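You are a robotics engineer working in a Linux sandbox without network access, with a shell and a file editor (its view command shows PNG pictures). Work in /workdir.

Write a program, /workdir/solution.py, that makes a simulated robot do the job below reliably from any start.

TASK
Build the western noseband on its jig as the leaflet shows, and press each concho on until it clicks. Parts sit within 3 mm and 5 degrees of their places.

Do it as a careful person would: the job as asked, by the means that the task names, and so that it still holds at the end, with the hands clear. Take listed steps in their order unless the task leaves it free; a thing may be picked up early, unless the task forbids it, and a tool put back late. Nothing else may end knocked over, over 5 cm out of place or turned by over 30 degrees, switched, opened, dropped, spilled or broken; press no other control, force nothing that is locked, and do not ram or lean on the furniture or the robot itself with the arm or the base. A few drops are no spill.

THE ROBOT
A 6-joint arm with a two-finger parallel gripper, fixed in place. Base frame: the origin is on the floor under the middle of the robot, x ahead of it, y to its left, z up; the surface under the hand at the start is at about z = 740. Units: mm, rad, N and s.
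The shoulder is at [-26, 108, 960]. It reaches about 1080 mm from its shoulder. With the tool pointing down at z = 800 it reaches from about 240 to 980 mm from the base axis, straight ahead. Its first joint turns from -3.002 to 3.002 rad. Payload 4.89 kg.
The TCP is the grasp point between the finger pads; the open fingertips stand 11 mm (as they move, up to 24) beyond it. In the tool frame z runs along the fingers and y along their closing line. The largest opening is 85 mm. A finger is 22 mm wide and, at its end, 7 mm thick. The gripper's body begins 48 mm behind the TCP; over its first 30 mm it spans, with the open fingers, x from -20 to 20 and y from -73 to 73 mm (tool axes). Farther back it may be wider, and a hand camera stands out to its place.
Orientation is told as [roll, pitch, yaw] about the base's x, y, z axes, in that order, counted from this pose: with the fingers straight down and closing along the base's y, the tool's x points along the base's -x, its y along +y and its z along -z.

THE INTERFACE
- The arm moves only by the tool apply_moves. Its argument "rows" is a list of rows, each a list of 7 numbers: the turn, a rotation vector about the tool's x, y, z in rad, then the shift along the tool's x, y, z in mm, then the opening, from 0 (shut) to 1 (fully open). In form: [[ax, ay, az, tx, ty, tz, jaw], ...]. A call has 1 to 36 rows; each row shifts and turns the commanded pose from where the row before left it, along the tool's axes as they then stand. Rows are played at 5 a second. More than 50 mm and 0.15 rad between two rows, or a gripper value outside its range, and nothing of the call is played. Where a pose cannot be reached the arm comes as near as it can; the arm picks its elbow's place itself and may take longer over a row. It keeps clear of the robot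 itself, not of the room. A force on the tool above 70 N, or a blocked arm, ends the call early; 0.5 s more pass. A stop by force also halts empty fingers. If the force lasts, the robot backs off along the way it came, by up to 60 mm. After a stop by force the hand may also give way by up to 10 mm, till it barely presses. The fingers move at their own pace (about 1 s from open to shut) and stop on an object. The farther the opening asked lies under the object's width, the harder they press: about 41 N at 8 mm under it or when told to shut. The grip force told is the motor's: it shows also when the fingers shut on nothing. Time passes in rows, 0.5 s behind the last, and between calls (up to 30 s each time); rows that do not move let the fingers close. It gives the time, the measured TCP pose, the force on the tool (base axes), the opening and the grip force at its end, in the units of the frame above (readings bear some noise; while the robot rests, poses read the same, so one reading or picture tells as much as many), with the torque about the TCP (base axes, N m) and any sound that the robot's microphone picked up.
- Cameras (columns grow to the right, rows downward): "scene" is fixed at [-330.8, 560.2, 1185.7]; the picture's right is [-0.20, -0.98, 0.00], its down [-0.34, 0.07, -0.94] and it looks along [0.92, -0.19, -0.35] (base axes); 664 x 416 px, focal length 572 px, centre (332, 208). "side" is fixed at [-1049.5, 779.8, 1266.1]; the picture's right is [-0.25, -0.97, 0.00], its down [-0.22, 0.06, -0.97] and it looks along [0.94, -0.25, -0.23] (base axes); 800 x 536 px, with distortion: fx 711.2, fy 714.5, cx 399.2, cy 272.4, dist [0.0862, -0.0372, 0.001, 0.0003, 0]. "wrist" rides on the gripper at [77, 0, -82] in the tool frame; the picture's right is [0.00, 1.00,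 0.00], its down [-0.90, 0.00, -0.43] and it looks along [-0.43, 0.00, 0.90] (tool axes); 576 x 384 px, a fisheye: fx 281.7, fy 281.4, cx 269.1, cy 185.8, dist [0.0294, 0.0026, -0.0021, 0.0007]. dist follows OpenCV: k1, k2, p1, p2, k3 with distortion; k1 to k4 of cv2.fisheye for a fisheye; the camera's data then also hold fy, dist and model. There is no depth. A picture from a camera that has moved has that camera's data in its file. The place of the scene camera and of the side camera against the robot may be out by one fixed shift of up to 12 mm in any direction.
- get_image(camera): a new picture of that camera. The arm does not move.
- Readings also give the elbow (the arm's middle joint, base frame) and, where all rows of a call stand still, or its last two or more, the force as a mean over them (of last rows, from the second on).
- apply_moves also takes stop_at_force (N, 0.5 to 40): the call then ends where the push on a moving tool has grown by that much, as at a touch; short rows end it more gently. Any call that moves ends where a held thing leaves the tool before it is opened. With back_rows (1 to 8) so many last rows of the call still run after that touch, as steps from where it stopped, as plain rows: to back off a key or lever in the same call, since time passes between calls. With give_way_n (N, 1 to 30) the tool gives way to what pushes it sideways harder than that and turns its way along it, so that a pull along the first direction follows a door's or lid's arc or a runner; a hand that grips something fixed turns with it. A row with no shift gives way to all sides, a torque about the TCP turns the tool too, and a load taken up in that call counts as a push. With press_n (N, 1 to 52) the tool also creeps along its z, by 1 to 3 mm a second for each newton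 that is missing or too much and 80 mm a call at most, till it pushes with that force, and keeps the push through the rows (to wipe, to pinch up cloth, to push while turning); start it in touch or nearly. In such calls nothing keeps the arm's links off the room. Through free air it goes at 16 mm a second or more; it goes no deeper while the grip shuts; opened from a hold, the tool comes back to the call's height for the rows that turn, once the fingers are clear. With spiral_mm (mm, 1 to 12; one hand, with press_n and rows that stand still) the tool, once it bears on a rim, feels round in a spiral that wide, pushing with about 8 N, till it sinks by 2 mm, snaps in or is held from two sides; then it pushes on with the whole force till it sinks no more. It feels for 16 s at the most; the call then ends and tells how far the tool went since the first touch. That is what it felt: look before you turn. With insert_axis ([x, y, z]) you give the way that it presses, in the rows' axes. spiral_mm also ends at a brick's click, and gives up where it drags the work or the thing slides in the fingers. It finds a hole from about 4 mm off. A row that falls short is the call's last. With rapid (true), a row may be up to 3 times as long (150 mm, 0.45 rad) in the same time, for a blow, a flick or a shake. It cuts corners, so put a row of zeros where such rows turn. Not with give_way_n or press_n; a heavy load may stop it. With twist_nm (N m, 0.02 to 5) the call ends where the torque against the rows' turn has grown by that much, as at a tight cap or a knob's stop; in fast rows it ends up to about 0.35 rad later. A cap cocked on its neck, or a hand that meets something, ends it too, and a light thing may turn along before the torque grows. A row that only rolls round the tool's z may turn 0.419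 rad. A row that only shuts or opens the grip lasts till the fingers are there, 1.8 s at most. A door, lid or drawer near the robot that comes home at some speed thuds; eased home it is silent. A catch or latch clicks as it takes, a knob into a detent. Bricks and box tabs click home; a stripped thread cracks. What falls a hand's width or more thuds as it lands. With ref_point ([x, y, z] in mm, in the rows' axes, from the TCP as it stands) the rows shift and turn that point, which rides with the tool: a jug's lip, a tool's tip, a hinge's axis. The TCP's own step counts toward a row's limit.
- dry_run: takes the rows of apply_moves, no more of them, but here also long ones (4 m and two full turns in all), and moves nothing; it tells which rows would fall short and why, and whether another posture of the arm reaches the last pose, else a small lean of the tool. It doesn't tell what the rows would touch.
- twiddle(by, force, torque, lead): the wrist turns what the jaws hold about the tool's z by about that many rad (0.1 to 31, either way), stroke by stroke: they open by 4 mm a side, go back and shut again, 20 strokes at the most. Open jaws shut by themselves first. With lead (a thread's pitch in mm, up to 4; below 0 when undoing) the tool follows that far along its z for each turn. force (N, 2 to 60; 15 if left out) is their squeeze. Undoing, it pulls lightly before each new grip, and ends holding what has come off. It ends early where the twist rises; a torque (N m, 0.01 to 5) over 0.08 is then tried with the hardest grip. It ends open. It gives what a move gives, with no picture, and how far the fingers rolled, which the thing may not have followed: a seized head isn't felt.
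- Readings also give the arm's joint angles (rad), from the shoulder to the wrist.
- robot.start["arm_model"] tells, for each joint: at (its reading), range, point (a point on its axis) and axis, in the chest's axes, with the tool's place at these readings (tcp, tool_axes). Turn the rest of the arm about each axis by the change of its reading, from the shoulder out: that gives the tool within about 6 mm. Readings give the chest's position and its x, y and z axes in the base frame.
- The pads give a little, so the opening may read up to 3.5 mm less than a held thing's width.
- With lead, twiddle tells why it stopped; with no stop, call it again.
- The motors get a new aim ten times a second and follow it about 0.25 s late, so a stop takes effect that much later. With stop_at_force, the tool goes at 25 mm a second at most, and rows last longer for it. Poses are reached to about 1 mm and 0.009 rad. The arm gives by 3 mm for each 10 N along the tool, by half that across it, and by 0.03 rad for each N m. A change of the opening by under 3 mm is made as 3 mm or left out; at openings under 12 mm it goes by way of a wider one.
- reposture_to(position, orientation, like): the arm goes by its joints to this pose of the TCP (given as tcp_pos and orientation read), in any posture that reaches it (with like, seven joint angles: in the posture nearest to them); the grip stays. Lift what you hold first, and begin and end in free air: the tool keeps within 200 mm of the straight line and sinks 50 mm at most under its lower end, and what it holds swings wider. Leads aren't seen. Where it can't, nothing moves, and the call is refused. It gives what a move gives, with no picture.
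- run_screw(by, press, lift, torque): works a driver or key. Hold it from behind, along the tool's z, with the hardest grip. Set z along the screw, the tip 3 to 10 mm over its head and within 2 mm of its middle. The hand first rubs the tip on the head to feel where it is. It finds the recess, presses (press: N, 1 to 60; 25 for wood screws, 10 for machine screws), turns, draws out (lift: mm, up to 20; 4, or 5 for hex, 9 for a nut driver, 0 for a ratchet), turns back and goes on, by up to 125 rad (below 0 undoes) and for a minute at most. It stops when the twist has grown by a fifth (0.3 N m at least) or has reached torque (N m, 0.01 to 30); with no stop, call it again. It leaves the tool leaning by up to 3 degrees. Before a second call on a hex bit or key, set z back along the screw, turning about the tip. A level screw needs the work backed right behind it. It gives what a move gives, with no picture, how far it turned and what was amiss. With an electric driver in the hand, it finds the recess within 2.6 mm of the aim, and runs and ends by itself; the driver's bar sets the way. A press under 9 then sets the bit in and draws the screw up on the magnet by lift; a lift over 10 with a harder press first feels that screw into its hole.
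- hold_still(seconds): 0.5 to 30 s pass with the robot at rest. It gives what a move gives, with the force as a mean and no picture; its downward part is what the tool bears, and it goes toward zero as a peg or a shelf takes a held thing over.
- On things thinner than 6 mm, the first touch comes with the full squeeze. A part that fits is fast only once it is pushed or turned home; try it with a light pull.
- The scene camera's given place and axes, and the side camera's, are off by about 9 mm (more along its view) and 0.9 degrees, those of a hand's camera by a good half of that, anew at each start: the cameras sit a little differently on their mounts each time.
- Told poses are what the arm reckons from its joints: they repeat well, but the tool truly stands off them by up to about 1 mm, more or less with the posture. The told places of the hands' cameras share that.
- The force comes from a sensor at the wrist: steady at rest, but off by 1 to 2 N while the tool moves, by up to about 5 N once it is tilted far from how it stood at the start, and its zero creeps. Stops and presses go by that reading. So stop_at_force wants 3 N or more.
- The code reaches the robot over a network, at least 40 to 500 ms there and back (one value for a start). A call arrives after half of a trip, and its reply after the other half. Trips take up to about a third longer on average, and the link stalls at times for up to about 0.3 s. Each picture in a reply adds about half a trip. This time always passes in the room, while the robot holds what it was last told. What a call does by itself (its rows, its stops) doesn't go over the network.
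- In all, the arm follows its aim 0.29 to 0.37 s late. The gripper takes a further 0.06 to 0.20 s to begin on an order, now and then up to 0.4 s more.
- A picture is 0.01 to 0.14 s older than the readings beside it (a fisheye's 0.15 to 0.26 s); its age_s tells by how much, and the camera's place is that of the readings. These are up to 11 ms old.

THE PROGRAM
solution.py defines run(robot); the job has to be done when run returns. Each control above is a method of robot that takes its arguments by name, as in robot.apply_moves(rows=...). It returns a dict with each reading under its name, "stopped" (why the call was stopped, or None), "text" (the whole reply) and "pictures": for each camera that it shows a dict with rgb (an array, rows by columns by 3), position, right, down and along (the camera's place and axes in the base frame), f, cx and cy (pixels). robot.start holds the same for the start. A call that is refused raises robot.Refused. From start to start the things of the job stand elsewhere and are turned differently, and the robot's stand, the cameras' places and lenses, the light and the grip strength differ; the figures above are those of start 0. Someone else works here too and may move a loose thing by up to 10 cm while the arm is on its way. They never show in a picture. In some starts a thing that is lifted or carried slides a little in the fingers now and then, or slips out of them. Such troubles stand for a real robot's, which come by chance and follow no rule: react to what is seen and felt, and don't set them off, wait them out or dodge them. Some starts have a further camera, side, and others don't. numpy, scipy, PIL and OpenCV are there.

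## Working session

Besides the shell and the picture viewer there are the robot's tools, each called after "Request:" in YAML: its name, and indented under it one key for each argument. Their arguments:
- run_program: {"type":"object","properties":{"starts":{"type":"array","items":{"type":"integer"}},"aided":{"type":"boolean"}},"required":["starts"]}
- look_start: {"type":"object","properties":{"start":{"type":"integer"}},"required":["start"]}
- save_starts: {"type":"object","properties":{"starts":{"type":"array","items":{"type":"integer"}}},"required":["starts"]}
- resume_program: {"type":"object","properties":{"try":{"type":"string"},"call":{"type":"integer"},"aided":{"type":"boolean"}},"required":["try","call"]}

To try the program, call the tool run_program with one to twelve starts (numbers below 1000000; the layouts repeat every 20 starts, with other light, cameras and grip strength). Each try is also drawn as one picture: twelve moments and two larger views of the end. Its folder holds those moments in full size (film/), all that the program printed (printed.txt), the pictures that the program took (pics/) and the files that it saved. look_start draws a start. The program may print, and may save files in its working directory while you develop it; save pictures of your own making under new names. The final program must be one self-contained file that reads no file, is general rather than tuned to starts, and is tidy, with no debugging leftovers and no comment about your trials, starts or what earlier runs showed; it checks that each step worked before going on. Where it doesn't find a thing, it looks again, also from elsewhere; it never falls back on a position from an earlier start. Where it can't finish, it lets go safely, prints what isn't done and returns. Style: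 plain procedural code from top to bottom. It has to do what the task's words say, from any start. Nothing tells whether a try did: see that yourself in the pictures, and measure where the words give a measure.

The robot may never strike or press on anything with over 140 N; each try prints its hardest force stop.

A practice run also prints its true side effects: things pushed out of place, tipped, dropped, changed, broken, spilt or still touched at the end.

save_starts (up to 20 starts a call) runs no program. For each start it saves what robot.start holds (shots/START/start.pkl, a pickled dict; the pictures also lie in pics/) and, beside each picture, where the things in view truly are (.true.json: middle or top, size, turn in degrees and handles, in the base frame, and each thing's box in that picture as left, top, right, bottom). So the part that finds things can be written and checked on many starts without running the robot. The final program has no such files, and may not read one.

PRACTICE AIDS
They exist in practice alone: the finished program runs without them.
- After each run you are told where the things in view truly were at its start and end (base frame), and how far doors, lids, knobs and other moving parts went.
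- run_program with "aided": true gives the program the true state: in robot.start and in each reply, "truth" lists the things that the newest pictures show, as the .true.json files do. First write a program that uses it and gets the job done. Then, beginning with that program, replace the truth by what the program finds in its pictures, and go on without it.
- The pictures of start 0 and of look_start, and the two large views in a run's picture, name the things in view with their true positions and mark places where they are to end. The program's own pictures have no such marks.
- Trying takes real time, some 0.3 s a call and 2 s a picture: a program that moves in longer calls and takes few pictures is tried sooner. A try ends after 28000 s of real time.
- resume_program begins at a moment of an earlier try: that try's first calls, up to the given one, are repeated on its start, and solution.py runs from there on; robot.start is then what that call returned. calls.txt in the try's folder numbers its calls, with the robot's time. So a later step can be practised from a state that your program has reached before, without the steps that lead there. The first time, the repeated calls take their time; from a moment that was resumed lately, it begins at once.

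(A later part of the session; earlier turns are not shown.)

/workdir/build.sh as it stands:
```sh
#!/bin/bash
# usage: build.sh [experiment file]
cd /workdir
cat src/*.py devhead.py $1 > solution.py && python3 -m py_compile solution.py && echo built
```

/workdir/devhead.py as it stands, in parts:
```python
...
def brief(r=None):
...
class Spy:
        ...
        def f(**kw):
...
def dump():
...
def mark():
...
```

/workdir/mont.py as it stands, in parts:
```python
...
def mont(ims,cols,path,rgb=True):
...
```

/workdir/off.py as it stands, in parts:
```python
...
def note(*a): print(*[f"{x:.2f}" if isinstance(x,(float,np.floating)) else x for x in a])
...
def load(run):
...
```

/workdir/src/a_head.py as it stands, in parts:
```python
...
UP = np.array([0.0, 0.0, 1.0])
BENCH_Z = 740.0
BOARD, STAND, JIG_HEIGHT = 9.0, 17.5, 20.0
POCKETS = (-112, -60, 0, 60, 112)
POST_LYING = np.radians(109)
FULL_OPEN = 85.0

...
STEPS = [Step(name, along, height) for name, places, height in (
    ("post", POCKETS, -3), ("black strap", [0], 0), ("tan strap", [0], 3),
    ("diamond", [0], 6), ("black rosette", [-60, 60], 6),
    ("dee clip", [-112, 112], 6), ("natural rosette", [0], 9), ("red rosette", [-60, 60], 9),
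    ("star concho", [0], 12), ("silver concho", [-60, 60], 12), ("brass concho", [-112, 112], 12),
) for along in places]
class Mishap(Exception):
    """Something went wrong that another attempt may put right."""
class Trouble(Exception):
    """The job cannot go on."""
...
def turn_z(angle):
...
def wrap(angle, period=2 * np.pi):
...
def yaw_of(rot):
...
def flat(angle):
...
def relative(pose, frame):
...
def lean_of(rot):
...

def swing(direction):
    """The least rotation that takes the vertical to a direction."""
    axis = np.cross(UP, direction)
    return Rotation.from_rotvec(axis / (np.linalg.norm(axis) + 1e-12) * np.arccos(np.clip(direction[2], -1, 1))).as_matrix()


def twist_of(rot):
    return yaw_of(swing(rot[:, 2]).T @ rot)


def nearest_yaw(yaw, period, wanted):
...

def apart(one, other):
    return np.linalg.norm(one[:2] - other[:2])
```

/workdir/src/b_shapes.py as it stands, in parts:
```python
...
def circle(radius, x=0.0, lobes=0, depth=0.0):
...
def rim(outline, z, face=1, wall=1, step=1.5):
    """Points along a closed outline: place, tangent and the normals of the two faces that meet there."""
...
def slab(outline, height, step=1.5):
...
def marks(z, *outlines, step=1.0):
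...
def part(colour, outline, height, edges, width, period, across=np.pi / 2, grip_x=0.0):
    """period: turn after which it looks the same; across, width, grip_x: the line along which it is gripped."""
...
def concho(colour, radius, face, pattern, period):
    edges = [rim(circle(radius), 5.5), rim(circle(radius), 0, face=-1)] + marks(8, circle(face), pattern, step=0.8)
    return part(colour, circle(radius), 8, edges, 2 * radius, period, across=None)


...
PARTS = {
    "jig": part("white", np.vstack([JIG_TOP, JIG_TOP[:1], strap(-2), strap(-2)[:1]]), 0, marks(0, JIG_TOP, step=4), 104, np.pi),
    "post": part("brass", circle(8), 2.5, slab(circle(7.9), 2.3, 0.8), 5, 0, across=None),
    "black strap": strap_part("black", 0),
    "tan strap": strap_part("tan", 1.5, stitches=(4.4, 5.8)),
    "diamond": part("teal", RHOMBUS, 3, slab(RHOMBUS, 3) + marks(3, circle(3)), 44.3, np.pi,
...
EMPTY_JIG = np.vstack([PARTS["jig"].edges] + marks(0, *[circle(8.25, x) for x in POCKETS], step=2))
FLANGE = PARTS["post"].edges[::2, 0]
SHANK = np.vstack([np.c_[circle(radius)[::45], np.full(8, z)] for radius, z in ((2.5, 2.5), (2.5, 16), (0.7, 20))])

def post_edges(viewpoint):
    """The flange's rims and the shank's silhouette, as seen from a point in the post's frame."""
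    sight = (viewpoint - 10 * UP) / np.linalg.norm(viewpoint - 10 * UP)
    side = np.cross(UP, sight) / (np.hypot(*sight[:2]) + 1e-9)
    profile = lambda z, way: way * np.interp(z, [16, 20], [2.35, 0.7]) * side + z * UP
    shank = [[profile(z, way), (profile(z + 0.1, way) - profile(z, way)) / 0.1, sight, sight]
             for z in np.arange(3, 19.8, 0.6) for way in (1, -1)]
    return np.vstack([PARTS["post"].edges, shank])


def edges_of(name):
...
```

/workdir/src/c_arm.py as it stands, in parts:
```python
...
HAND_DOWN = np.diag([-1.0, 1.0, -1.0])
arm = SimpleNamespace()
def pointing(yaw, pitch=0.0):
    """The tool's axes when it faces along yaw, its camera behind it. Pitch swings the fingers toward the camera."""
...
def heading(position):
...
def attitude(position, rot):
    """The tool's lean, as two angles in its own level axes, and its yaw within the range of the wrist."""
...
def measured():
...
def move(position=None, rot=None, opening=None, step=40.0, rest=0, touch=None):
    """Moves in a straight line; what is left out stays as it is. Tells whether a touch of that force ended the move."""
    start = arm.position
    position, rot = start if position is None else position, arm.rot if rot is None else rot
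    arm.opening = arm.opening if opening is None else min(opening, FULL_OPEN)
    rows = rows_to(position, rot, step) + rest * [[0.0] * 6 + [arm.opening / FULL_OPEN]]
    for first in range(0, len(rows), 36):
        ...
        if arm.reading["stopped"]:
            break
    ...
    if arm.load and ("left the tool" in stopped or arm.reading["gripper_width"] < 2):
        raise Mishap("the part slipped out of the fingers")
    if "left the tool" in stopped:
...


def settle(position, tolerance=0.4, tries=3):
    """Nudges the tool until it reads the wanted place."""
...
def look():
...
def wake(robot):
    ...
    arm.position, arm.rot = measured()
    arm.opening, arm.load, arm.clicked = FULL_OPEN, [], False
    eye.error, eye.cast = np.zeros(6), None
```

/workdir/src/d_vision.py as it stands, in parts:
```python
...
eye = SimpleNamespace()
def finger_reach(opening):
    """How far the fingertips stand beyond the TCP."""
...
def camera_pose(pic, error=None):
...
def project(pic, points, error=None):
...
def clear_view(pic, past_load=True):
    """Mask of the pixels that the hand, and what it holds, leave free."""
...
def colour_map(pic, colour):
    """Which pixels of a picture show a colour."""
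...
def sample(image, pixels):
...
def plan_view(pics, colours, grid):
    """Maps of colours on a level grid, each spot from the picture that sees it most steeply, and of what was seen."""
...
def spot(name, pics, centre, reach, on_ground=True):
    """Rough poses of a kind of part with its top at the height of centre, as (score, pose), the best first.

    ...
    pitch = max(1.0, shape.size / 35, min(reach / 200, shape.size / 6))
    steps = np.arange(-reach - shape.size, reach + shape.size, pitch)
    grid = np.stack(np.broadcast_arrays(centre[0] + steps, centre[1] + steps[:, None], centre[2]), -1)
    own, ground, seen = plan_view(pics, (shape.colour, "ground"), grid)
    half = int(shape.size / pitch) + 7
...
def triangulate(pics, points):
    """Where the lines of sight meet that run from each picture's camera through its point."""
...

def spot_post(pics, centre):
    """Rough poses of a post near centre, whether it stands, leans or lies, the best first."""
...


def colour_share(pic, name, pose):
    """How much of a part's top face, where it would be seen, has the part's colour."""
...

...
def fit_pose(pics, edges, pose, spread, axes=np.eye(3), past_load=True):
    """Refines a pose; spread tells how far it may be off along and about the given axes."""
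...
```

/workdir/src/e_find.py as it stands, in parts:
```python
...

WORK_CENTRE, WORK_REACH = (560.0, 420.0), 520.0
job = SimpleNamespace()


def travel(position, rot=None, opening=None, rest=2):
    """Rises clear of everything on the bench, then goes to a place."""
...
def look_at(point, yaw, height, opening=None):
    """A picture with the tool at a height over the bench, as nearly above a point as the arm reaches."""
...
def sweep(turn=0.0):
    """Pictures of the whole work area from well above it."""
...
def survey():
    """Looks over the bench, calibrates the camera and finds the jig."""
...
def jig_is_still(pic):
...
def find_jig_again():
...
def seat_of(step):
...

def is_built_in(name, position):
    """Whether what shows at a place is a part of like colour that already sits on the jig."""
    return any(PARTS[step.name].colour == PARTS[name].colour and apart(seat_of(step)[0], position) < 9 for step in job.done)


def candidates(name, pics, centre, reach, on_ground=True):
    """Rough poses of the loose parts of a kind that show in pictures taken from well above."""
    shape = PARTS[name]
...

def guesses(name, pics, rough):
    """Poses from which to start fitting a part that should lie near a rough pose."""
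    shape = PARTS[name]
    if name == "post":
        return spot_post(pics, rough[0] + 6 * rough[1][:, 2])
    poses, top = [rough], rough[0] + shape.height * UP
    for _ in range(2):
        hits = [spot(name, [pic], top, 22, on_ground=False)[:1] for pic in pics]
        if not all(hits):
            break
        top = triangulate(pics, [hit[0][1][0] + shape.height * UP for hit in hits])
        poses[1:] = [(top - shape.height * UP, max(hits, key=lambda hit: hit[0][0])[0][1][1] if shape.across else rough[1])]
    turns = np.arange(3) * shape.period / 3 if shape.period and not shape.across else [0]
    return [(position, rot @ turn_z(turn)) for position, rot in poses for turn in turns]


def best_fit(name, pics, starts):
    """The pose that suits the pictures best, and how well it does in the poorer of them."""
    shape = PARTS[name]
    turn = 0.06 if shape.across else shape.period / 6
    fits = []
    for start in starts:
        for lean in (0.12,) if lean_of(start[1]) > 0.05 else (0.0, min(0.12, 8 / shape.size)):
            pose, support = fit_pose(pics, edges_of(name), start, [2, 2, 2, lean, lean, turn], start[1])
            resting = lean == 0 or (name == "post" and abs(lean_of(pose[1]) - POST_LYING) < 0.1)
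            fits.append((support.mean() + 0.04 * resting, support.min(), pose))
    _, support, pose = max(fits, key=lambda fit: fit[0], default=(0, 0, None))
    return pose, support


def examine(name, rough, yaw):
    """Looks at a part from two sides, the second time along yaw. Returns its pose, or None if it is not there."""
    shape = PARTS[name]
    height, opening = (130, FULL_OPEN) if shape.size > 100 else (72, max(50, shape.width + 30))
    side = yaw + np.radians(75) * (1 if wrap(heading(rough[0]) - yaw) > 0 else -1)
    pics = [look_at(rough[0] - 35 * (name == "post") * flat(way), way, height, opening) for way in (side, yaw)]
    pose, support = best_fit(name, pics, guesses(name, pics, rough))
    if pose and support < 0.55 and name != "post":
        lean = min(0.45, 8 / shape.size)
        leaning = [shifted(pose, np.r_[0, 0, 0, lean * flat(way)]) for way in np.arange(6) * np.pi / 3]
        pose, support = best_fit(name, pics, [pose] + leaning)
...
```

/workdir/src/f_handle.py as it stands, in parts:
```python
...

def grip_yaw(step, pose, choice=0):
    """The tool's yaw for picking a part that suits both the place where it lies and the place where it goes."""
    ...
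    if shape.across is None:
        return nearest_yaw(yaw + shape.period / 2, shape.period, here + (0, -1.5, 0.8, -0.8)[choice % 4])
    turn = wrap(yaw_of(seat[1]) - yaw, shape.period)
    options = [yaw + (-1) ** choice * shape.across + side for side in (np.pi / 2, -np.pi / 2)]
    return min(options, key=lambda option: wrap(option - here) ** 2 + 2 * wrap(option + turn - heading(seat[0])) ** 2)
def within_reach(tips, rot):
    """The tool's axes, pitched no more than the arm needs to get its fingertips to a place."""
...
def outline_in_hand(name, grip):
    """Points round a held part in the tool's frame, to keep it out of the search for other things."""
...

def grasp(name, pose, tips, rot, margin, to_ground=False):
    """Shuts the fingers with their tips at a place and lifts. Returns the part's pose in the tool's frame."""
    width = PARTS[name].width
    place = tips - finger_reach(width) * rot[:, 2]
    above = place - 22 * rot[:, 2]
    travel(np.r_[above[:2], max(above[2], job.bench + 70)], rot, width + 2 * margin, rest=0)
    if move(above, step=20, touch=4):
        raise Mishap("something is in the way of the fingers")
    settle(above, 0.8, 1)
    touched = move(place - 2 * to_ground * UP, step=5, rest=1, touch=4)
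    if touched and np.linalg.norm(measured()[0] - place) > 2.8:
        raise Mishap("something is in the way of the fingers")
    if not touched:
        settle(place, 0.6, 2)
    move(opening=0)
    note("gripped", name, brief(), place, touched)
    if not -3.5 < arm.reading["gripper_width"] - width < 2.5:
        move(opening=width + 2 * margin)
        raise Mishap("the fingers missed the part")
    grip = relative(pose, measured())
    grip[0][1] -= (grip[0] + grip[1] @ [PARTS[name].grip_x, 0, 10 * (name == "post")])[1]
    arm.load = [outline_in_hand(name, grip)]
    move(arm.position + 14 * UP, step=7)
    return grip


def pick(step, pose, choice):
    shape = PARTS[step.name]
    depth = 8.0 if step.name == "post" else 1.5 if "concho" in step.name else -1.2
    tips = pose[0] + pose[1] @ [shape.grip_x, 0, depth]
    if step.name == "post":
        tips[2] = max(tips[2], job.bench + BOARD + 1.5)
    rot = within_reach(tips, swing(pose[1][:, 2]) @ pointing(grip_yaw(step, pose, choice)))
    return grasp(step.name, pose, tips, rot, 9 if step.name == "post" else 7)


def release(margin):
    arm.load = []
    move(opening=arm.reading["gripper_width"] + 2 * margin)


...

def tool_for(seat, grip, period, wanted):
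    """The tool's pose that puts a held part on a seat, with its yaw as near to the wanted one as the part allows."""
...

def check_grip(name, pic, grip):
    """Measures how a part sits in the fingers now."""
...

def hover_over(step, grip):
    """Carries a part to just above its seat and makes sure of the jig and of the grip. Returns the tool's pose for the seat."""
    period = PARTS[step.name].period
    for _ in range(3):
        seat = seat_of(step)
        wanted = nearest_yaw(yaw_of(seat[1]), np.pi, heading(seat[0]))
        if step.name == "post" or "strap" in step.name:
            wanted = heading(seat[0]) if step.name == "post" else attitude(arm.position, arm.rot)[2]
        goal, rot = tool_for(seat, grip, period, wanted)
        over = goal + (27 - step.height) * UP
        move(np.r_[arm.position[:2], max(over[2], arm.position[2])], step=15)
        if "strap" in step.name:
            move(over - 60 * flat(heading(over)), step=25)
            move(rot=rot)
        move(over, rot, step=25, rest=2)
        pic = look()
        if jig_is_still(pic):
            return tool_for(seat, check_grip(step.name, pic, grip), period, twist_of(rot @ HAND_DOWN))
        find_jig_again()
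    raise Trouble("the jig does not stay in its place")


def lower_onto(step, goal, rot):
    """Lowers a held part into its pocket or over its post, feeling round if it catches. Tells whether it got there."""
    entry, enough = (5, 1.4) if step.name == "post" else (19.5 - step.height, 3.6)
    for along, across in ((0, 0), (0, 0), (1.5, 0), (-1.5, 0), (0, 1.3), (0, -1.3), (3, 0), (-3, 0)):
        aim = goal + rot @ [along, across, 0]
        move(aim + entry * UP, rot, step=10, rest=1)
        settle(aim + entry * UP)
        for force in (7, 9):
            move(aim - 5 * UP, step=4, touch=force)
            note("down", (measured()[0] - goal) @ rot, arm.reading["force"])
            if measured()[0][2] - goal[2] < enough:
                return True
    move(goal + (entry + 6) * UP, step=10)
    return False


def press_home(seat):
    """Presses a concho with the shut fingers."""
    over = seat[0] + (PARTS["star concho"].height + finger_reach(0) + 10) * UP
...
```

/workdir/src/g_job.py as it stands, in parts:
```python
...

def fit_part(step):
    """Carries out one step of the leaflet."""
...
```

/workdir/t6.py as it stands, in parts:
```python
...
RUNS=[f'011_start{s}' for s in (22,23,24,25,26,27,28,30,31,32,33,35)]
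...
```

View /workdir/v/a.png

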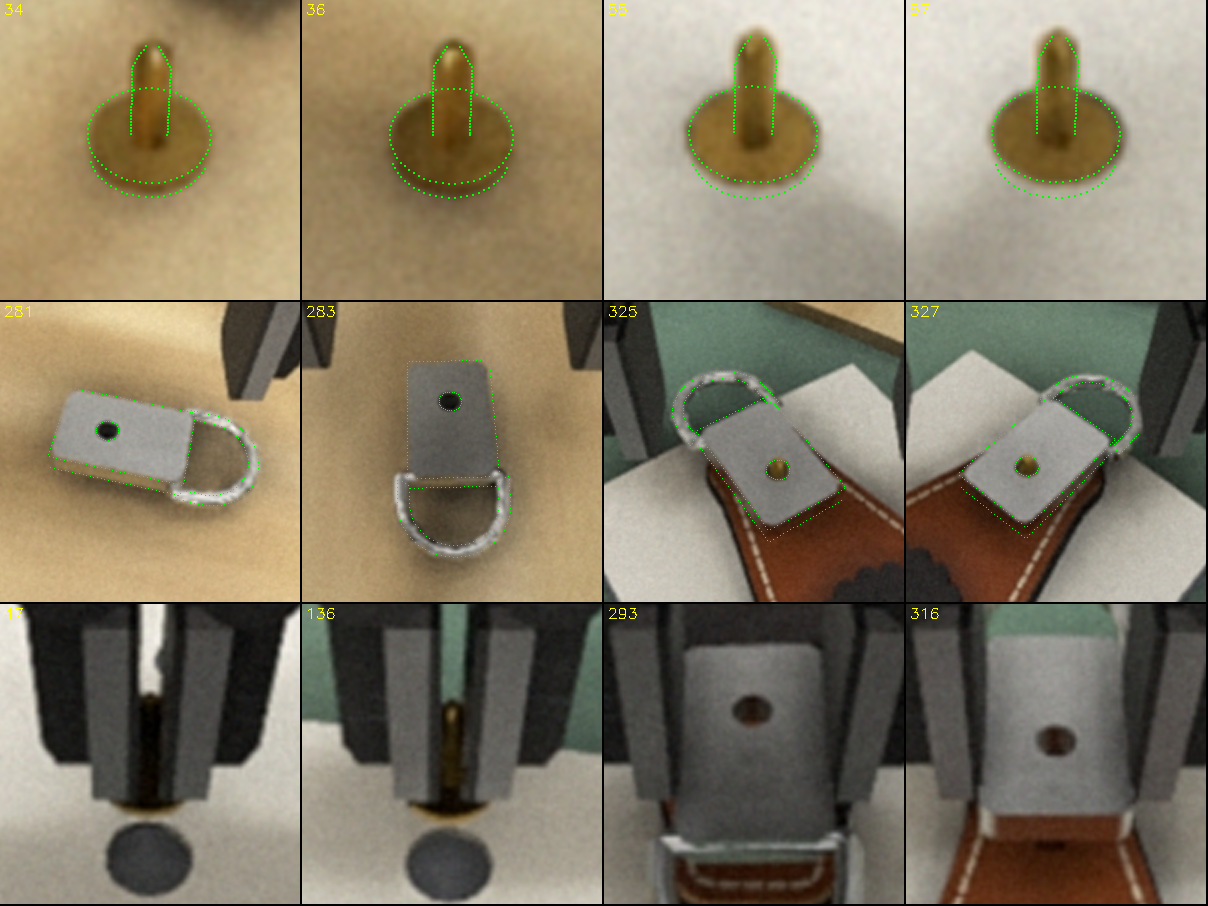

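```bash
cd /workdir && cp -r src src_v1 && python3 - <<'E'
def sub(p,a,b,cnt=1):
    s=open(p).read(); assert s.count(a)>=1,(p,a); open(p,'w').write(s.replace(a,b) if cnt==0 else s.replace(a,b,cnt))
def cut(p,a,b,new):
    s=open(p).read(); i=s.index(a); j=s.index(b,i) if b else len(s); open(p,'w').write(s[:i]+new+s[j:])
# ---- head
sub('src/a_head.py','POST_LYING = np.radians(109)\n','POST_LYING, FALLEN = np.radians(109), np.radians(25)\n')
sub('src/a_head.py','''def twist_of(rot):''','''def tilted(lean, toward):
    return Rotation.from_rotvec(lean * flat(toward + np.pi / 2)).as_matrix()


def twist_of(rot):''')
sub('src/a_head.py','''def apart(one, other):
    return np.linalg.norm(one[:2] - other[:2])
''','''def apart(one, other):
    return np.linalg.norm(one[:2] - other[:2])


def level_grid(centre, reach, pitch):
    steps = np.arange(-reach, reach, pitch)
    return np.stack(np.broadcast_arrays(centre[0] + steps, centre[1] + steps[:, None], centre[2]), -1)
''')
# ---- shapes
p='src/b_shapes.py'
sub(p,'''    edges = [rim(circle(radius), 5.5), rim(circle(radius), 0, face=-1)] + marks(8, circle(face), pattern, step=0.8)
''','''    edges = [rim(circle(radius), 5.5), rim(circle(radius), 0, face=-1), rim(circle(2.6), 0, face=-1, wall=0, step=0.3)]
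    edges += marks(8, circle(face), pattern, step=0.8)
''')
sub(p,'''part("brass", circle(8), 2.5, slab(circle(7.9), 2.3, 0.8), 5, 0, across=None)''','''part("brass", circle(8), 2.8, slab(circle(8), 2.8, 0.8), 5, 0, across=None)''')
cut(p,'FLANGE = ','def post_edges','''

def lathe(*profile):
    return np.vstack([np.c_[circle(radius)[::20], np.full(18, z)] for radius, z in profile])


FLANGE, SHANK = lathe((8, 0), (8, 2.8)), lathe((2.5, 2.8), (2.5, 16), (0.7, 20))


def solids_of(name):
    """The convex pieces of a post or a concho, and the height of its middle."""
    radius = PARTS[name].size
    return ((FLANGE, SHANK), 6) if name == "post" else ([lathe((radius, 0), (radius, 5.5), (radius - 2.5, 8))], 4)


''')
# ---- arm
p='src/c_arm.py'
sub(p,'''        raise Mishap("the part slipped out of the fingers")''','''        arm.load, arm.lost = [], arm.position
        raise Mishap("the part slipped out of the fingers")''')
sub(p,'''arm.opening, arm.load, arm.clicked = FULL_OPEN, [], False''','''arm.opening, arm.load, arm.lost, arm.clicked = FULL_OPEN, [], None, False''')
# ---- vision
p='src/d_vision.py'
sub(p,'''    steps = np.arange(-reach - shape.size, reach + shape.size, pitch)
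    grid = np.stack(np.broadcast_arrays(centre[0] + steps, centre[1] + steps[:, None], centre[2]), -1)
''','''    grid = level_grid(centre, reach + shape.size, pitch)
''')
cut(p,'def spot_post','def colour_share','''def spot_tumbled(name, pics, centre):
    """Rough poses of a post or a concho near centre, whether it stands, leans or lies, the best first."""
    solids, middle = solids_of(name)
    grid = np.vstack([level_grid(centre + z * UP, 17, 1.0) for z in range(-16, 26)])
    leans = ((0, 1), (0.4, 6), (0.75, 12)) + (((1.3, 14), (1.9, 18)) if name == "post" else ((np.pi / 2, 18),))
    rots = [tilted(lean, toward) for lean, count in leans for toward in np.arange(count) * 2 * np.pi / count]
    scores = np.zeros((len(rots), *grid.shape[:2]))
    for pic in pics:
        focus = project(pic, centre)
        crop = lambda image: cv2.getRectSubPix(image, (281, 281), tuple(focus.tolist()))
        shine = np.maximum(colour_map(pic, PARTS[name].colour), 0.5 * colour_map(pic, "white"))
        shine, pixels = crop(shine * clear_view(pic)), project(pic, grid) - focus + 140
        for score, rot in zip(scores, rots):
            body = np.zeros((91, 91), np.uint8)
            for solid in solids:
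                corners = project(pic, centre + (solid - middle * UP) @ rot.T) - focus + 45
                cv2.fillConvexPoly(body, cv2.convexHull((16 * corners).astype(np.int32)), 1, shift=4)
            ring = cv2.dilate(body, np.ones((11, 11))) - body
            score += sample(cv2.filter2D(shine, -1, body / body.sum() - ring / ring.sum()), pixels)
    scores = scores.reshape(len(rots), -1)
    sides = [np.eye(3)] if name == "post" else [np.eye(3), tilted(np.pi, 0)]
    return [(grid.reshape(-1, 3)[scores[k].argmax()] - middle * (rots[k] @ side)[:, 2], rots[k] @ side)
            for k in dict.fromkeys([*np.argsort(-scores.max(1))[:3], 0]) if scores[k].max() > 0.25 * len(pics)
            for side in sides]


''')
# ---- find
p='src/e_find.py'
cut(p,'def is_built_in','def candidates','''def is_built_in(name, position):
    """Whether what shows at a place is a part of like colour that already sits on the jig, away from the seat being filled."""
    return any(PARTS[step.name].colour == PARTS[name].colour and apart(seat_of(step)[0], position) < 9
               for step in job.done if step.along != job.step.along)


''')
cut(p,'def guesses','ZZZ' and None,'''def guesses(name, pics, rough):
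    """Poses from which to start fitting a part that should lie level near a rough pose."""
    shape = PARTS[name]
    poses, top = [rough], rough[0] + shape.height * UP
    for _ in range(2):
        hits = [spot(name, [pic], top, 22, on_ground=False)[:1] for pic in pics]
        if not all(hits):
            break
        top = triangulate(pics, [hit[0][1][0] + shape.height * UP for hit in hits])
        poses[1:] = [(top - shape.height * UP, max(hits, key=lambda hit: hit[0][0])[0][1][1] if shape.across else rough[1])]
    return poses


def best_fit(name, pics, starts):
    """The pose that suits the pictures best, and how well it does in the poorer of them."""
    shape = PARTS[name]
    turn = 0.06 if shape.across else shape.period / 6
    twists = np.arange(3) * shape.period / 3 if shape.period and not shape.across else [0]
    fits = []
    for position, rot in starts:
        for lean in (0.12,) if lean_of(rot) > 0.05 else (0.0, min(0.12, 8 / shape.size)):
            for twist in twists:
                pose, support = fit_pose(pics, edges_of(name), (position, rot @ turn_z(twist)), [2, 2, 2, lean, lean, turn], rot)
                resting = lean == 0 or (name == "post" and abs(lean_of(pose[1]) - POST_LYING) < 0.1)
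                fits.append((support.mean() + 0.05 * resting, support.min(), pose))
    _, support, pose = max(fits, key=lambda fit: fit[0], default=(0, 0, None))
    return pose, support


def locate(name, pics, rough):
    """The pose of a part that shows near a rough pose in two pictures, or None."""
    shape = PARTS[name]
    tumbled = lambda: spot_tumbled(name, pics, rough[0] + solids_of(name)[1] * rough[1][:, 2])
    pose, support = best_fit(name, pics, tumbled() if name == "post" else guesses(name, pics, rough))
    if support < 0.5 and "concho" in name:
        pose, support = best_fit(name, pics, [pose] + tumbled())
    elif support < 0.5 and name != "post":
        top = pose[0] + shape.height * pose[1][:, 2]
        rots = [tilted(lean / max(1, shape.size / 35), toward) @ turn_z(twist_of(pose[1]))
                for lean in (0.25, 0.55) for toward in np.arange(6) * np.pi / 3]
        pose, support = best_fit(name, pics, [pose] + [(top - shape.height * rot[:, 2], rot) for rot in rots])
    colour = pose and max(colour_share(pic, name, pose) for pic in pics)
    note("examine", name, pose and (pose[0], round(np.degrees(twist_of(pose[1])), 1), round(np.degrees(lean_of(pose[1])), 1)), support, colour)
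    if support < 0.42 or colour < 0.4 or pose[0][2] < job.bench - 4 or is_built_in(name, pose[0]):
        return None
    return pose


def beside(yaw, position):
    """A yaw that gives a second view of a place, on the side that is easier for the wrist."""
    return yaw + np.radians(75) * (1 if wrap(heading(position) - yaw) > 0 else -1)


def examine(name, rough, yaws):
    """Looks at a part closely along two yaws. Returns its pose, or None if it is not there."""
    shape = PARTS[name]
    height, opening = (130, FULL_OPEN) if shape.size > 100 else (72, max(50, shape.width + 30))
    return locate(name, [look_at(rough[0] - 35 * (name == "post") * flat(yaw), yaw, height, opening) for yaw in yaws], rough)


def leads_round(name, point):
    """Rough poses of a kind of part in new pictures of the surroundings of a point, the nearest first."""
    pics = [look_at(point + shift * flat(heading(point)), heading(point), 190, FULL_OPEN) for shift in (-20, 60)]
    found = candidates(name, pics, point, 170, on_ground=apart(point, job.jig[0]) > 300)
    return sorted(found, key=lambda pose: apart(pose[0], point))[:5]


def leads(name, near):
    """Rough poses worth a close look: those round a place or known from before, then from new looks all over."""
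    if near is not None:
        yield from leads_round(name, near)
    for turn in (None, 0.0, 0.1, -0.1):
        if turn is not None:
            move(opening=FULL_OPEN)
            job.pics, job.leads = sweep(turn), {}
        if name not in job.leads:
            job.leads[name] = candidates(name, job.pics, WORK_CENTRE, WORK_REACH, on_ground=not turn)
            if name == "post":
                job.leads[name].sort(key=lambda pose: -heading(pose[0]))
        known = job.leads[name]
        known[:] = [rough for rough in known if turn or all(apart(rough[0], place) > 18 for place in job.emptied)]
        for rank in range(len(known)):
            rough = known.pop(0)
            yield rough
            if turn is None and rank == 0:
                yield from leads_round(name, rough[0])


def find(step, near=None):
    """The pose of a loose part for a step."""
    for rough in leads(step.name, near):
        yaw = grip_yaw(step, rough)
        pose = examine(step.name, rough, (beside(yaw, rough[0]), yaw))
        if pose:
            job.emptied.append(pose[0])
            return pose
    raise Trouble(f"no {step.name} was found")


def clear_spot():
    """A place on a board or the bench where a part can be set down with the hand lying low beside it."""
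    bearings = heading(job.jig[0]) + np.array([-0.3, 0.0, 0.3, 0.6])
    pics = [look_at(np.r_[arm.pivot, 0] + 620 * flat(bearing), bearing, 200, FULL_OPEN) for bearing in bearings]
    grid = level_grid(np.r_[job.jig[0][:2], job.bench + BOARD / 2], 500, 4.0)
    bench, wood, _ = plan_view(pics, ("bench", "wood"), grid) > 0.5
    room = lambda mask: 4 * cv2.distanceTransform(cv2.medianBlur(mask.astype(np.uint8), 3), cv2.DIST_L2, 5)
    east, north = np.moveaxis(grid[..., :2] - arm.pivot, -1, 0)
    back = np.arctan2(north, east) + LOW_YAW + np.pi
    cells = (grid[..., :2] - grid[0, 0, :2]) / 4
    under_hand = [sample(room(bench | wood), cells + far / 4 * np.dstack([np.cos(back), np.sin(back)])) for far in (60, 100, 140)]
    score = np.minimum(np.maximum(room(bench), room(wood)), np.min(under_hand, 0) + 10 + 15 * wood)
    score[abs(np.hypot(east, north) - 600) > 90] = 0
    index = np.unravel_index(score.argmax(), score.shape)
    note("clear spot", grid[index], score[index], wood[index])
    return np.r_[grid[index][:2], job.bench + BOARD * wood[index]]


''')
sub(p,'WORK_CENTRE, WORK_REACH = (560.0, 420.0), 520.0\n','''WORK_CENTRE, WORK_REACH = (560.0, 420.0), 520.0
# The yaw, counted from straight away from the base, at which the wrist stays high when the hand lies low.
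LOW_YAW = -1.8
''')
E
cat > t14.py <<'E'
from t6 import *
import off
arm.pivot=np.array([60.,0]); job.done=[]; job.bench=740.; job.step=STEPS[0]
P=load('014_start0')
for name,n,c in (('brass concho',533,(718,179,757.5)),('brass concho',611,(720,188,757.5)),('brass concho',632,(718,191,757.5)),('brass concho',657,(725,175,757.5)),('brass concho',516,(729,154,757.5)),
   ('star concho',401,(357,661,757.5)),('star concho',409,(435,696,757.5)),('star concho',417,(477,533,757.5)),('silver concho',401,(357,661,757.5)),('silver concho',417,(477,533,757.5)),('silver concho',425,(775,214,757.5)),('silver concho',455,(721,72,757.5)),('silver concho',463,(721,73,757.5)),('silver concho',429,(723,74,757.5)),('star concho',467,(796,89,757.5)),('post',533,(718,179,749)),('post',516,(729,154,749))):
    t0=time.time(); r=locate(name,[P[n-2],P[n]],(np.array(c,float),np.eye(3))); print('   ',n,r is not None,round(time.time()-t0,1))
E
python3 t14.py | sed 's/np.float64//g; s/array//g'
```

```text
examine brass concho (([722.78, 182.11, 755.48]), (-40.7), (175.4)) 0.69 1.00
    533 True 1.7
examine brass concho (([722.8 , 182.19, 755.59]), (-126.4), (176.2)) 0.71 1.00
    611 True 1.6
examine brass concho (([722.65, 182.23, 755.69]), (-62.0), (174.5)) 0.72 1.00
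    632 True 1.5
examine brass concho (([722.83, 182.2 , 755.23]), (-111.7), (164.2)) 0.64 1.00
    657 True 1.6
examine brass concho (([730.94, 150.35, 756.44]), (0.0), (0.0)) 0.65 0.82
    516 True 0.7
examine star concho (([357.59, 664.8 , 742.79]), (28.3), (0.0)) 0.26 0.74
    401 False 4.4
examine star concho (([442.74, 700.79, 750.35]), (46.2), (0.0)) 0.20 0.92
    409 False 4.6
examine star concho (([485.34, 530.38, 749.16]), (55.4), (0.0)) 0.23 0.64
    417 False 4.8
examine silver concho (([357.35, 664.16, 755.22]), (169.0), (171.4)) 0.34 0.98
    401 False 4.1
examine silver concho (([485.99, 531.52, 759.66]), (138.6), (169.8)) 0.32 0.86
    417 False 4.2
examine silver concho (([778.89, 213.27, 754.53]), (4.7), (171.8)) 0.34 0.93
    425 False 4.3
examine silver concho (([722.6 ,  74.13, 757.34]), (6.4), (177.5)) 0.34 1.00
    455 False 3.8
examine silver concho (([722.59,  74.15, 757.23]), (-11.6), (178.3)) 0.33 1.00
    463 False 3.8
examine silver concho (([722.86,  73.89, 761.07]), (40.9), (0.0)) 0.38 0.98
    429 False 5.1
examine star concho (([799.77,  86.57, 749.01]), (28.4), (0.0)) 0.37 0.99
    467 False 4.9
examine post (([723.05, 181.97, 743.62]), (0.0), (0.0)) 0.45 1.00
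    533 True 1.3
examine post (([737.07, 147.35, 754.44]), (1.0), (78.9)) 0.50 0.85
    516 True 1.7
```

```bash
cd /workdir && cat > ed.py <<'E'
def sub(p,a,b,cnt=1):
    p='/workdir/src/'+p; s=open(p).read(); assert s.count(a)>=1,(p,a); open(p,'w').write(s.replace(a,b) if cnt==0 else s.replace(a,b,cnt))
def cut(p,a,b,new):
    p='/workdir/src/'+p; s=open(p).read(); i=s.index(a); j=s.index(b,i) if b else len(s); open(p,'w').write(s[:i]+new+s[j:])
E
python3 - <<'E'
from ed import *
p='e_find.py'
sub(p,'''for lean in (0.12,) if lean_of(rot) > 0.05 else (0.0, min(0.12, 8 / shape.size)):''','''for lean in (0.0, min(0.12, 8 / shape.size)) if abs(rot[2, 2]) > 0.999 else (0.12,):''')
sub(p,'''        return None
    return pose


def beside''','''        return None
    if name == "post":
        lookalike = guesses("brass concho", pics, (pose[0] + 6 * pose[1][:, 2] - 4 * UP, np.eye(3)))
        if best_fit("brass concho", pics, lookalike)[1] > max(support, 0.52):
            return None
    return pose


def beside''')
p='f_handle.py'
cut(p,'def grasp','def tool_for','''def grasp(name, pose, tips, rot, margin, to_ground=False):
    """Shuts the fingers with their tips at a place and lifts. Returns the part's pose in the tool's frame."""
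    width = PARTS[name].width
    place = tips - finger_reach(width) * rot[:, 2]
    above = place - 22 * rot[:, 2]
    travel(np.r_[above[:2], max(above[2], job.bench + 70)], rot, width + 2 * margin, rest=0)
    if move(above, step=20, touch=4):
        raise Mishap("something is in the way of the fingers")
    settle(above, 0.8, 1)
    touched = move(place - 4 * to_ground * UP, step=5, rest=1, touch=4)
    if touched and measured()[0][2] - place[2] > 3.2:
        raise Mishap("something is in the way of the fingers")
    if touched and to_ground:
        move(arm.position + 1.5 * UP, rest=1)
    elif not touched:
        settle(place, 0.6, 2)
    move(opening=0)
    note("gripped", name, brief(), place, touched)
    if not -3.5 < arm.reading["gripper_width"] - width < 2.5:
        release(margin)
        raise Mishap("the fingers missed the part")
    grip = relative(pose, measured())
    grip[0][1] -= (grip[0] + grip[1] @ [PARTS[name].grip_x, 0, 10 * (name == "post")])[1]
    arm.load, arm.origin = [outline_in_hand(name, grip)], (arm.position, arm.rot)
    move(arm.position + 14 * UP, step=7)
    return grip


def pick(step, pose):
    """Takes a part that lies about level, with the tool square to it."""
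    shape = PARTS[step.name]
    lean = swing(pose[1][:, 2] if lean_of(pose[1]) < FALLEN else tilted(FALLEN, lean_way(pose[1]))[:, 2])
    rot = lean @ pointing(grip_yaw(step, pose))
    depth = 8.0 if step.name == "post" else 1.5 if "concho" in step.name else -1.2
    tips = pose[0] + pose[1] @ [shape.grip_x, 0, depth]
    if step.name == "post":
        tips = tips - 5 * rot[:, 0]
        tips[2] = max(tips[2], job.bench + BOARD + 1.5)
    return grasp(step.name, pose, tips, within_reach(tips, rot), 9 if step.name == "post" else 7)


def pick_fallen_post(pose):
    """Takes a post by its shank, clear of the flange, with its tip toward the camera."""
    position, axis, ahead = pose[0], pose[1][:, 2], flat(lean_way(pose[1]))
    flange = FLANGE @ pose[1].T
    lowest = min(flange[:, 2].min(), 20 * axis[2] - 0.7)
    level = max(min(7 * axis[2], 16 * axis[2]) - 2.5, lowest)
    edge = (flange[flange[:, 2] > level - 2] @ ahead).max(initial=-20) + 1.5
    tips = position + level * UP + max(edge + 11, 12 * axis @ ahead) * ahead
    return grasp("post", pose, tips, pointing(lean_way(pose[1]) + np.pi), 5, to_ground=level == lowest)


def pick_fallen_concho(name, pose):
    """Takes a concho across its rim, with its face toward the camera as far as the bench allows."""
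    middle = pose[0] + 2.75 * pose[1][:, 2]
    ground = (pose[0] + solids_of(name)[0][0] @ pose[1].T)[:, 2].min()
    if lean_of(pose[1]) < np.radians(160):
        tips = np.r_[middle[:2], max(middle[2] - 4, ground + 1)]
        return grasp(name, pose, tips, pointing(lean_way(pose[1]) + np.pi), 6)
    rot = pointing(heading(middle) + (0, -1.5, 0.8, -0.8)[job.blocked % 4], -FALLEN)
    return grasp(name, pose, np.r_[middle[:2], ground + 11 * np.sin(FALLEN)], rot, 6, to_ground=True)


def release(margin):
    arm.load = []
    move(opening=arm.reading["gripper_width"] + 2 * margin, rest=1)


def carry(position, rot):
    move(np.r_[arm.position[:2], max(position[2], arm.position[2])], step=15)
    move(position, rot, step=22, rest=2)


def put_back():
    """Sets the held part down where it was taken from."""
    position, rot = arm.origin
    carry(np.r_[position[:2], max(arm.position[2], job.bench + 75)], rot)
    move(position - 10 * UP, step=5, touch=4)
    release(6)


def turn_up(step, pose):
    """Takes a part that has fallen over, turns it toward upright and sets it down in the clear. Returns about where it lies."""
    if job.spot is None:
        job.spot = clear_spot()
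    if step.name == "post":
        grip = pick_fallen_post(pose)
    else:
        grip = pick_fallen_concho(step.name, pose) if "concho" in step.name else pick(step, pose)
    face = grip[1][:, 2]
    pitch = np.clip(nearest_yaw(np.arctan2(face[0], -face[2]), 2 * np.pi, 1.0) - 0.3, 0, np.radians(68))
    yaw = heading(job.spot) + LOW_YAW
    carry(job.spot + (50 + finger_reach(0)) * UP, pointing(yaw))
    rot = pointing(yaw, pitch)
    place = job.spot - rot @ grip[0] * [1, 1, 0] - (arm.load[0] @ rot[2]).min() * UP
    move(place + 25 * UP, rot, step=10, rest=1)
    look()
    move(place - 15 * UP, step=3, touch=3.5)
    note("stand", measured()[0] - place, arm.reading["force"])
    release(6 if step.name == "post" else 3)
    look()
    move(arm.position - 20 * rot[:, 2] + 25 * UP, step=10)
    move(np.r_[arm.position[:2], job.bench + 85], pointing(yaw + 0.8))
    return job.spot, np.eye(3)


''')
sub(p,'def grip_yaw(step, pose, choice=0):','def grip_yaw(step, pose):')
sub(p,'[choice % 4]','[job.blocked % 4]')
sub(p,'(-1) ** choice','(-1) ** job.blocked')
cut(p,'def hover_over',None,'''def hover_over(step, grip):
    """Carries a part to just above its seat and makes sure of the jig and of the grip. Returns the grip."""
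    for _ in range(3):
        goal, rot = tool_for(step, grip)
        over = goal + (27 - step.height) * UP
        if "strap" in step.name and apart(over, arm.position) > 20:
            carry(over - 60 * flat(heading(over)), arm.rot)
            move(rot=rot)
        carry(over, rot)
        pic = look()
        if jig_is_still(pic):
            return check_grip(step.name, pic, grip)
        find_jig_again()
    raise Trouble("the jig does not stay in its place")


def lower_onto(step, goal, rot, offsets):
    """Lowers a held part into its pocket or over its post, at each offset in turn. Tells whether it got there."""
    entry, enough = (5, 1.4) if step.name == "post" else (19.5 - step.height, 3.6)
    for along, across in offsets:
        aim = goal + rot @ [along, across, 0]
        move(aim + entry * UP, rot, step=10, rest=1)
        settle(aim + entry * UP)
        for force in (7, 9):
            move(aim - 5 * UP, step=4, touch=force)
            note("down", (measured()[0] - goal) @ rot, arm.reading["force"])
            if measured()[0][2] - goal[2] < enough:
                return True
    return False


def place(step, grip):
    """Brings a held part to its seat and lets go of it there; a concho is first pressed till it clicks."""
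    for offsets in ([(0, 0)], [(0, 0), (1.5, 0), (-1.5, 0)], [(0, 1.3), (0, -1.3), (3, 0), (-3, 0)]):
        grip = hover_over(step, grip)
        goal, rot = tool_for(step, grip)
        arm.clicked = False
        if lower_onto(step, goal, rot, offsets):
            break
    else:
        raise Mishap("the part does not go onto its seat")
    for force in (15, 21):
        if "concho" in step.name and not arm.clicked:
            move(goal - 10 * UP, step=3, touch=force)
            note("press", force, measured()[0] - goal, arm.clicked)
    release(7)


def press_home(seat):
    """Presses a concho that sits on its post with the shut fingers."""
    over = seat[0] + (PARTS["star concho"].height + finger_reach(0) + 10) * UP
    travel(over + 10 * UP, pointing(heading(over)), opening=0)
    move(over, rest=1)
    for force in (20, 35):
        if not arm.clicked:
            move(over - 26 * UP, step=4, touch=force)
            note("press home", force, measured()[0] - over, arm.clicked)


def is_seated(step, pose):
    shift, turn = relative(pose, seat_of(step))
    twist = wrap(twist_of(turn), PARTS[step.name].period) if PARTS[step.name].period else 0
    if np.hypot(*shift[:2]) < 9: note("seated?", shift, np.degrees(twist), np.degrees(lean_of(turn)))
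    return np.hypot(*shift[:2]) < 2 and abs(shift[2]) < 2.3 and max(abs(twist), lean_of(turn)) < np.radians(4)


''')
cut(p,'def tool_for','def check_grip','''def tool_for(step, grip):
    """The tool's pose that puts a held part on its seat, at the handiest yaw that the part's symmetry allows."""
    position, rot = seat_of(step)
    wanted = nearest_yaw(yaw_of(rot), np.pi, heading(position))
    if step.name == "post" or "strap" in step.name:
        wanted = heading(position) if step.name == "post" else attitude(arm.position, arm.rot)[2]
    rot = rot @ grip[1].T
    yaw = twist_of(rot @ HAND_DOWN)
    rot = turn_z(nearest_yaw(yaw, PARTS[step.name].period, wanted) - yaw) @ rot
    return position - rot @ grip[0], rot


''')
sub('a_head.py','''def swing(''','''def lean_way(rot):
    return np.arctan2(rot[1, 2], rot[0, 2])


def swing(''')
cut('g_job.py','def fit_part',None,'''def look_again(step, expected):
    yaw = attitude(arm.position, arm.rot)[2]
    return examine(step.name, expected, (yaw, beside(yaw, expected[0])))


def fit_part(step):
    """Carries out one step of the leaflet."""
    job.step, job.blocked, job.spot, arm.clicked = step, 0, None, False
    pose, near, concho = None, None, "concho" in step.name
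    for _ in range(12):
        try:
            pose = pose or find(step, near)
            near, seat = pose[0], seat_of(step)
            if concho and not arm.clicked and apart(near, seat[0]) < 2.5 and lean_of(pose[1]) < FALLEN:
                press_home(seat)
                pose = look_again(step, seat)
            elif is_seated(step, pose) or (concho and arm.clicked and apart(near, seat[0]) < 2.5):
                return
            elif lean_of(pose[1]) > FALLEN:
                expected = turn_up(step, pose)
                near, pose = expected[0], look_again(step, expected)
            else:
                place(step, pick(step, pose))
                near, pose = seat[0], look_again(step, seat)
        except Mishap as mishap:
            print(f"{step.name}: {mishap}")
            note("MISHAP", mishap)
            job.blocked += 1
            if arm.load:
                put_back()
            pose, near, arm.lost = None, near if arm.lost is None else arm.lost, None
            move(arm.position + 10 * UP, step=10)
    raise Trouble(f"the {step.name} could not be fitted")


def check_posts():
    """Takes posts that no longer stand in their pockets off the list of what is done."""
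    position, rot = job.jig
    across = nearest_yaw(yaw_of(rot) + np.pi / 2, np.pi, heading(position))
    pics = [look_at(position + shift * rot[:, 0] + 10 * flat(across), across, 110, FULL_OPEN) for shift in (-50, 50)]
    if not jig_is_still(pics[0]):
        find_jig_again()
        return check_posts()
    for step in list(job.done):
        pic = pics[step.along > 0]
        pose, support = fit_pose([pic], post_edges, seat_of(step), [0.7, 0.7, 0, 0, 0, 0])
        note("post check", step.along, support, colour_share(pic, "post", pose))
        if support[0] < 0.35 or colour_share(pic, "post", pose) < 0.4:
            job.step = step
            pose = look_again(step, seat_of(step))
            if not (pose and is_seated(step, pose)):
                job.done.remove(step)


def build():
    for _ in range(3):
        for step in STEPS:
            if step.name == "black strap":
                check_posts()
                if len(job.done) < len(POCKETS):
                    break
            if step not in job.done:
                note("----", step); mark()
                fit_part(step)
                job.done.append(step)
        else:
            return
    raise Trouble("the posts do not stay in their pockets")


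def run(robot):
    wake(robot)
    job.bench, job.done, job.emptied = BENCH_Z, [], []
    try:
        survey()
        build()
        print("The noseband is complete.")
    except (Trouble, Mishap, robot.Refused) as trouble:
        print(f"Stopped: {trouble}. Not done:", ", ".join(step.name for step in STEPS if step not in job.done))
        if arm.load:
            put_back()
    travel(np.r_[arm.position[:2], job.bench + 200])
''')
E
cat > t15.py <<'E'
from t6 import *
import off
arm.pivot=np.array([60.,0]); job.done=[]; job.step=STEPS[0]
ims=[]
for r in RUNS:
    P=load(r); st=pickle.loads(list(pickle.load(open(f'runs/{r}/states.pkl','rb')).values())[0]); job.jig=st[1]['jig']; job.bench=st[1]['bench']
    it=iter([P[i] for i in P.ids[:4]]); off.look_at=lambda *a:next(it)
    s=clear_spot(); pics=[P[i] for i in P.ids[:4]]
    grid=level_grid(np.r_[480,380,745],400,3.)
    best=np.zeros(grid.shape[:2]); im=np.zeros(grid.shape,np.float32)
    for pic in pics:
        px,sight=project(pic,grid),camera_pose(pic)[0]-grid
        w=sight[...,2]/np.linalg.norm(sight,axis=-1)*sample(clear_view(pic),px)
        im=np.where((w>best)[...,None],sample(pic.rgb,px),im); best=np.maximum(best,w)
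    im=im.clip(0,255).astype(np.uint8); f=lambda p:tuple(((p[:2]-grid[0,0,:2])/3).astype(int).tolist())
    cv2.circle(im,f(s),5,(255,0,0),1); cv2.line(im,f(s),f(s-140*flat(heading(s)+LOW_YAW)),(255,0,0),1); ims.append(im[::-1].copy())
mont(ims,4,'v/a.png')
E
python3 t15.py; python3 t14.py | tail -4| sed 's/np.float64//g; s/array//g'
```

```text
clear spot [453.82 524.96 745.25] 49.54 False
clear spot [567.72 386.24 745.3 ] 55.14 False
clear spot [487.82 429.98 745.22] 61.60 False
clear spot [543.44 323.41 744.53] 70.39 False
clear spot [496.55 382.37 744.94] 75.99 False
clear spot [558.52 304.81 744.78] 67.20 False
clear spot [503.95 478.79 744.64] 59.96 False
clear spot [673.23 158.09 744.8 ] 45.58 True
clear spot [477.25 294.04 744.62] 53.13 False
clear spot [392.58 474.35 744.58] 66.13 False
clear spot [431.71 390.38 744.83] 47.99 False
clear spot [462.89 464.73 744.76] 62.07 False
examine post (([723.05, 181.97, 743.62]), (0.0), (0.0)) 0.45 1.00
    533 True 1.5
examine post (([737.07, 147.35, 754.44]), (1.0), (78.9)) 0.50 0.85
    516 False 1.4
```

View /workdir/v/a.png

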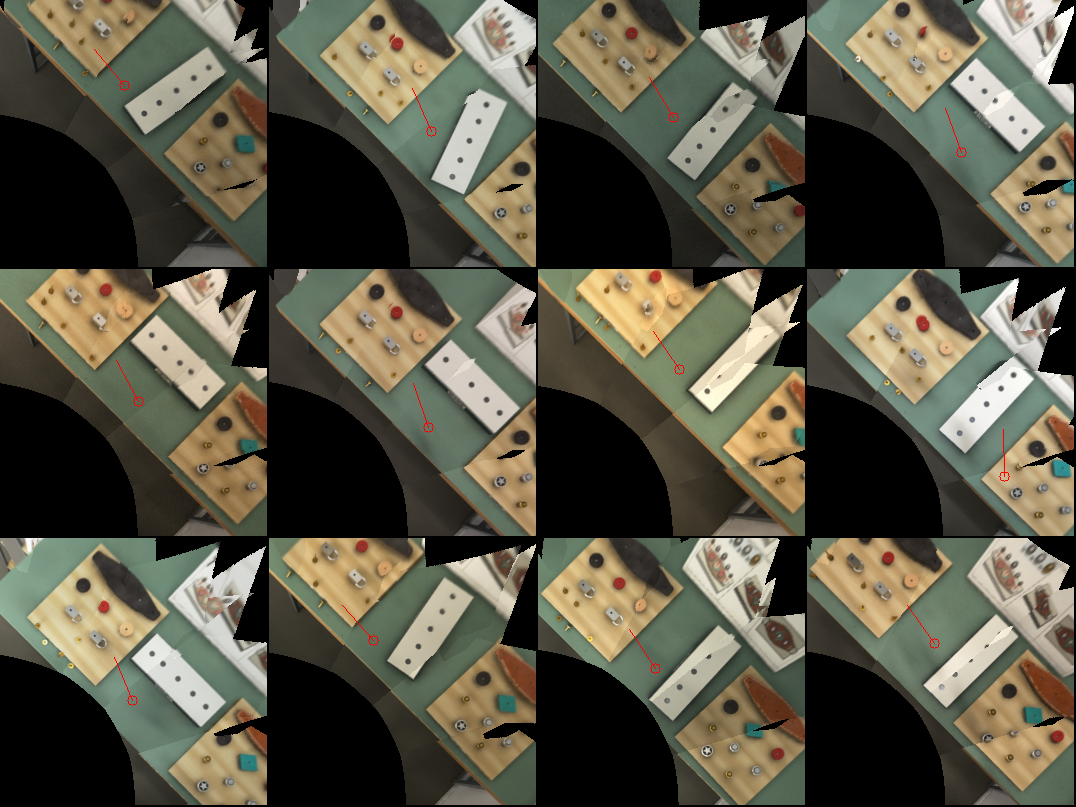

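```bash
cd /workdir && cat > xposts.py <<'E'

_run = run
def run(robot):
    del STEPS[5:]
    try:
        _run(Spy(robot)); check_posts()
    finally: dump()
E
cat > n.sh <<'E'
#!/bin/bash
# n.sh run [grep pattern]
for d in /workdir/runs/$1*; do echo "== $(basename $d)"; sed 's/np.float64//g; s/array//g; s/  */ /g' $d/notes.txt | grep -v "force on the tool changed" | grep -E "${2:-.}" | cut -c1-${3:-170}; done
E
chmod +x n.sh; ./build.sh xposts.py
```

```text
built
```

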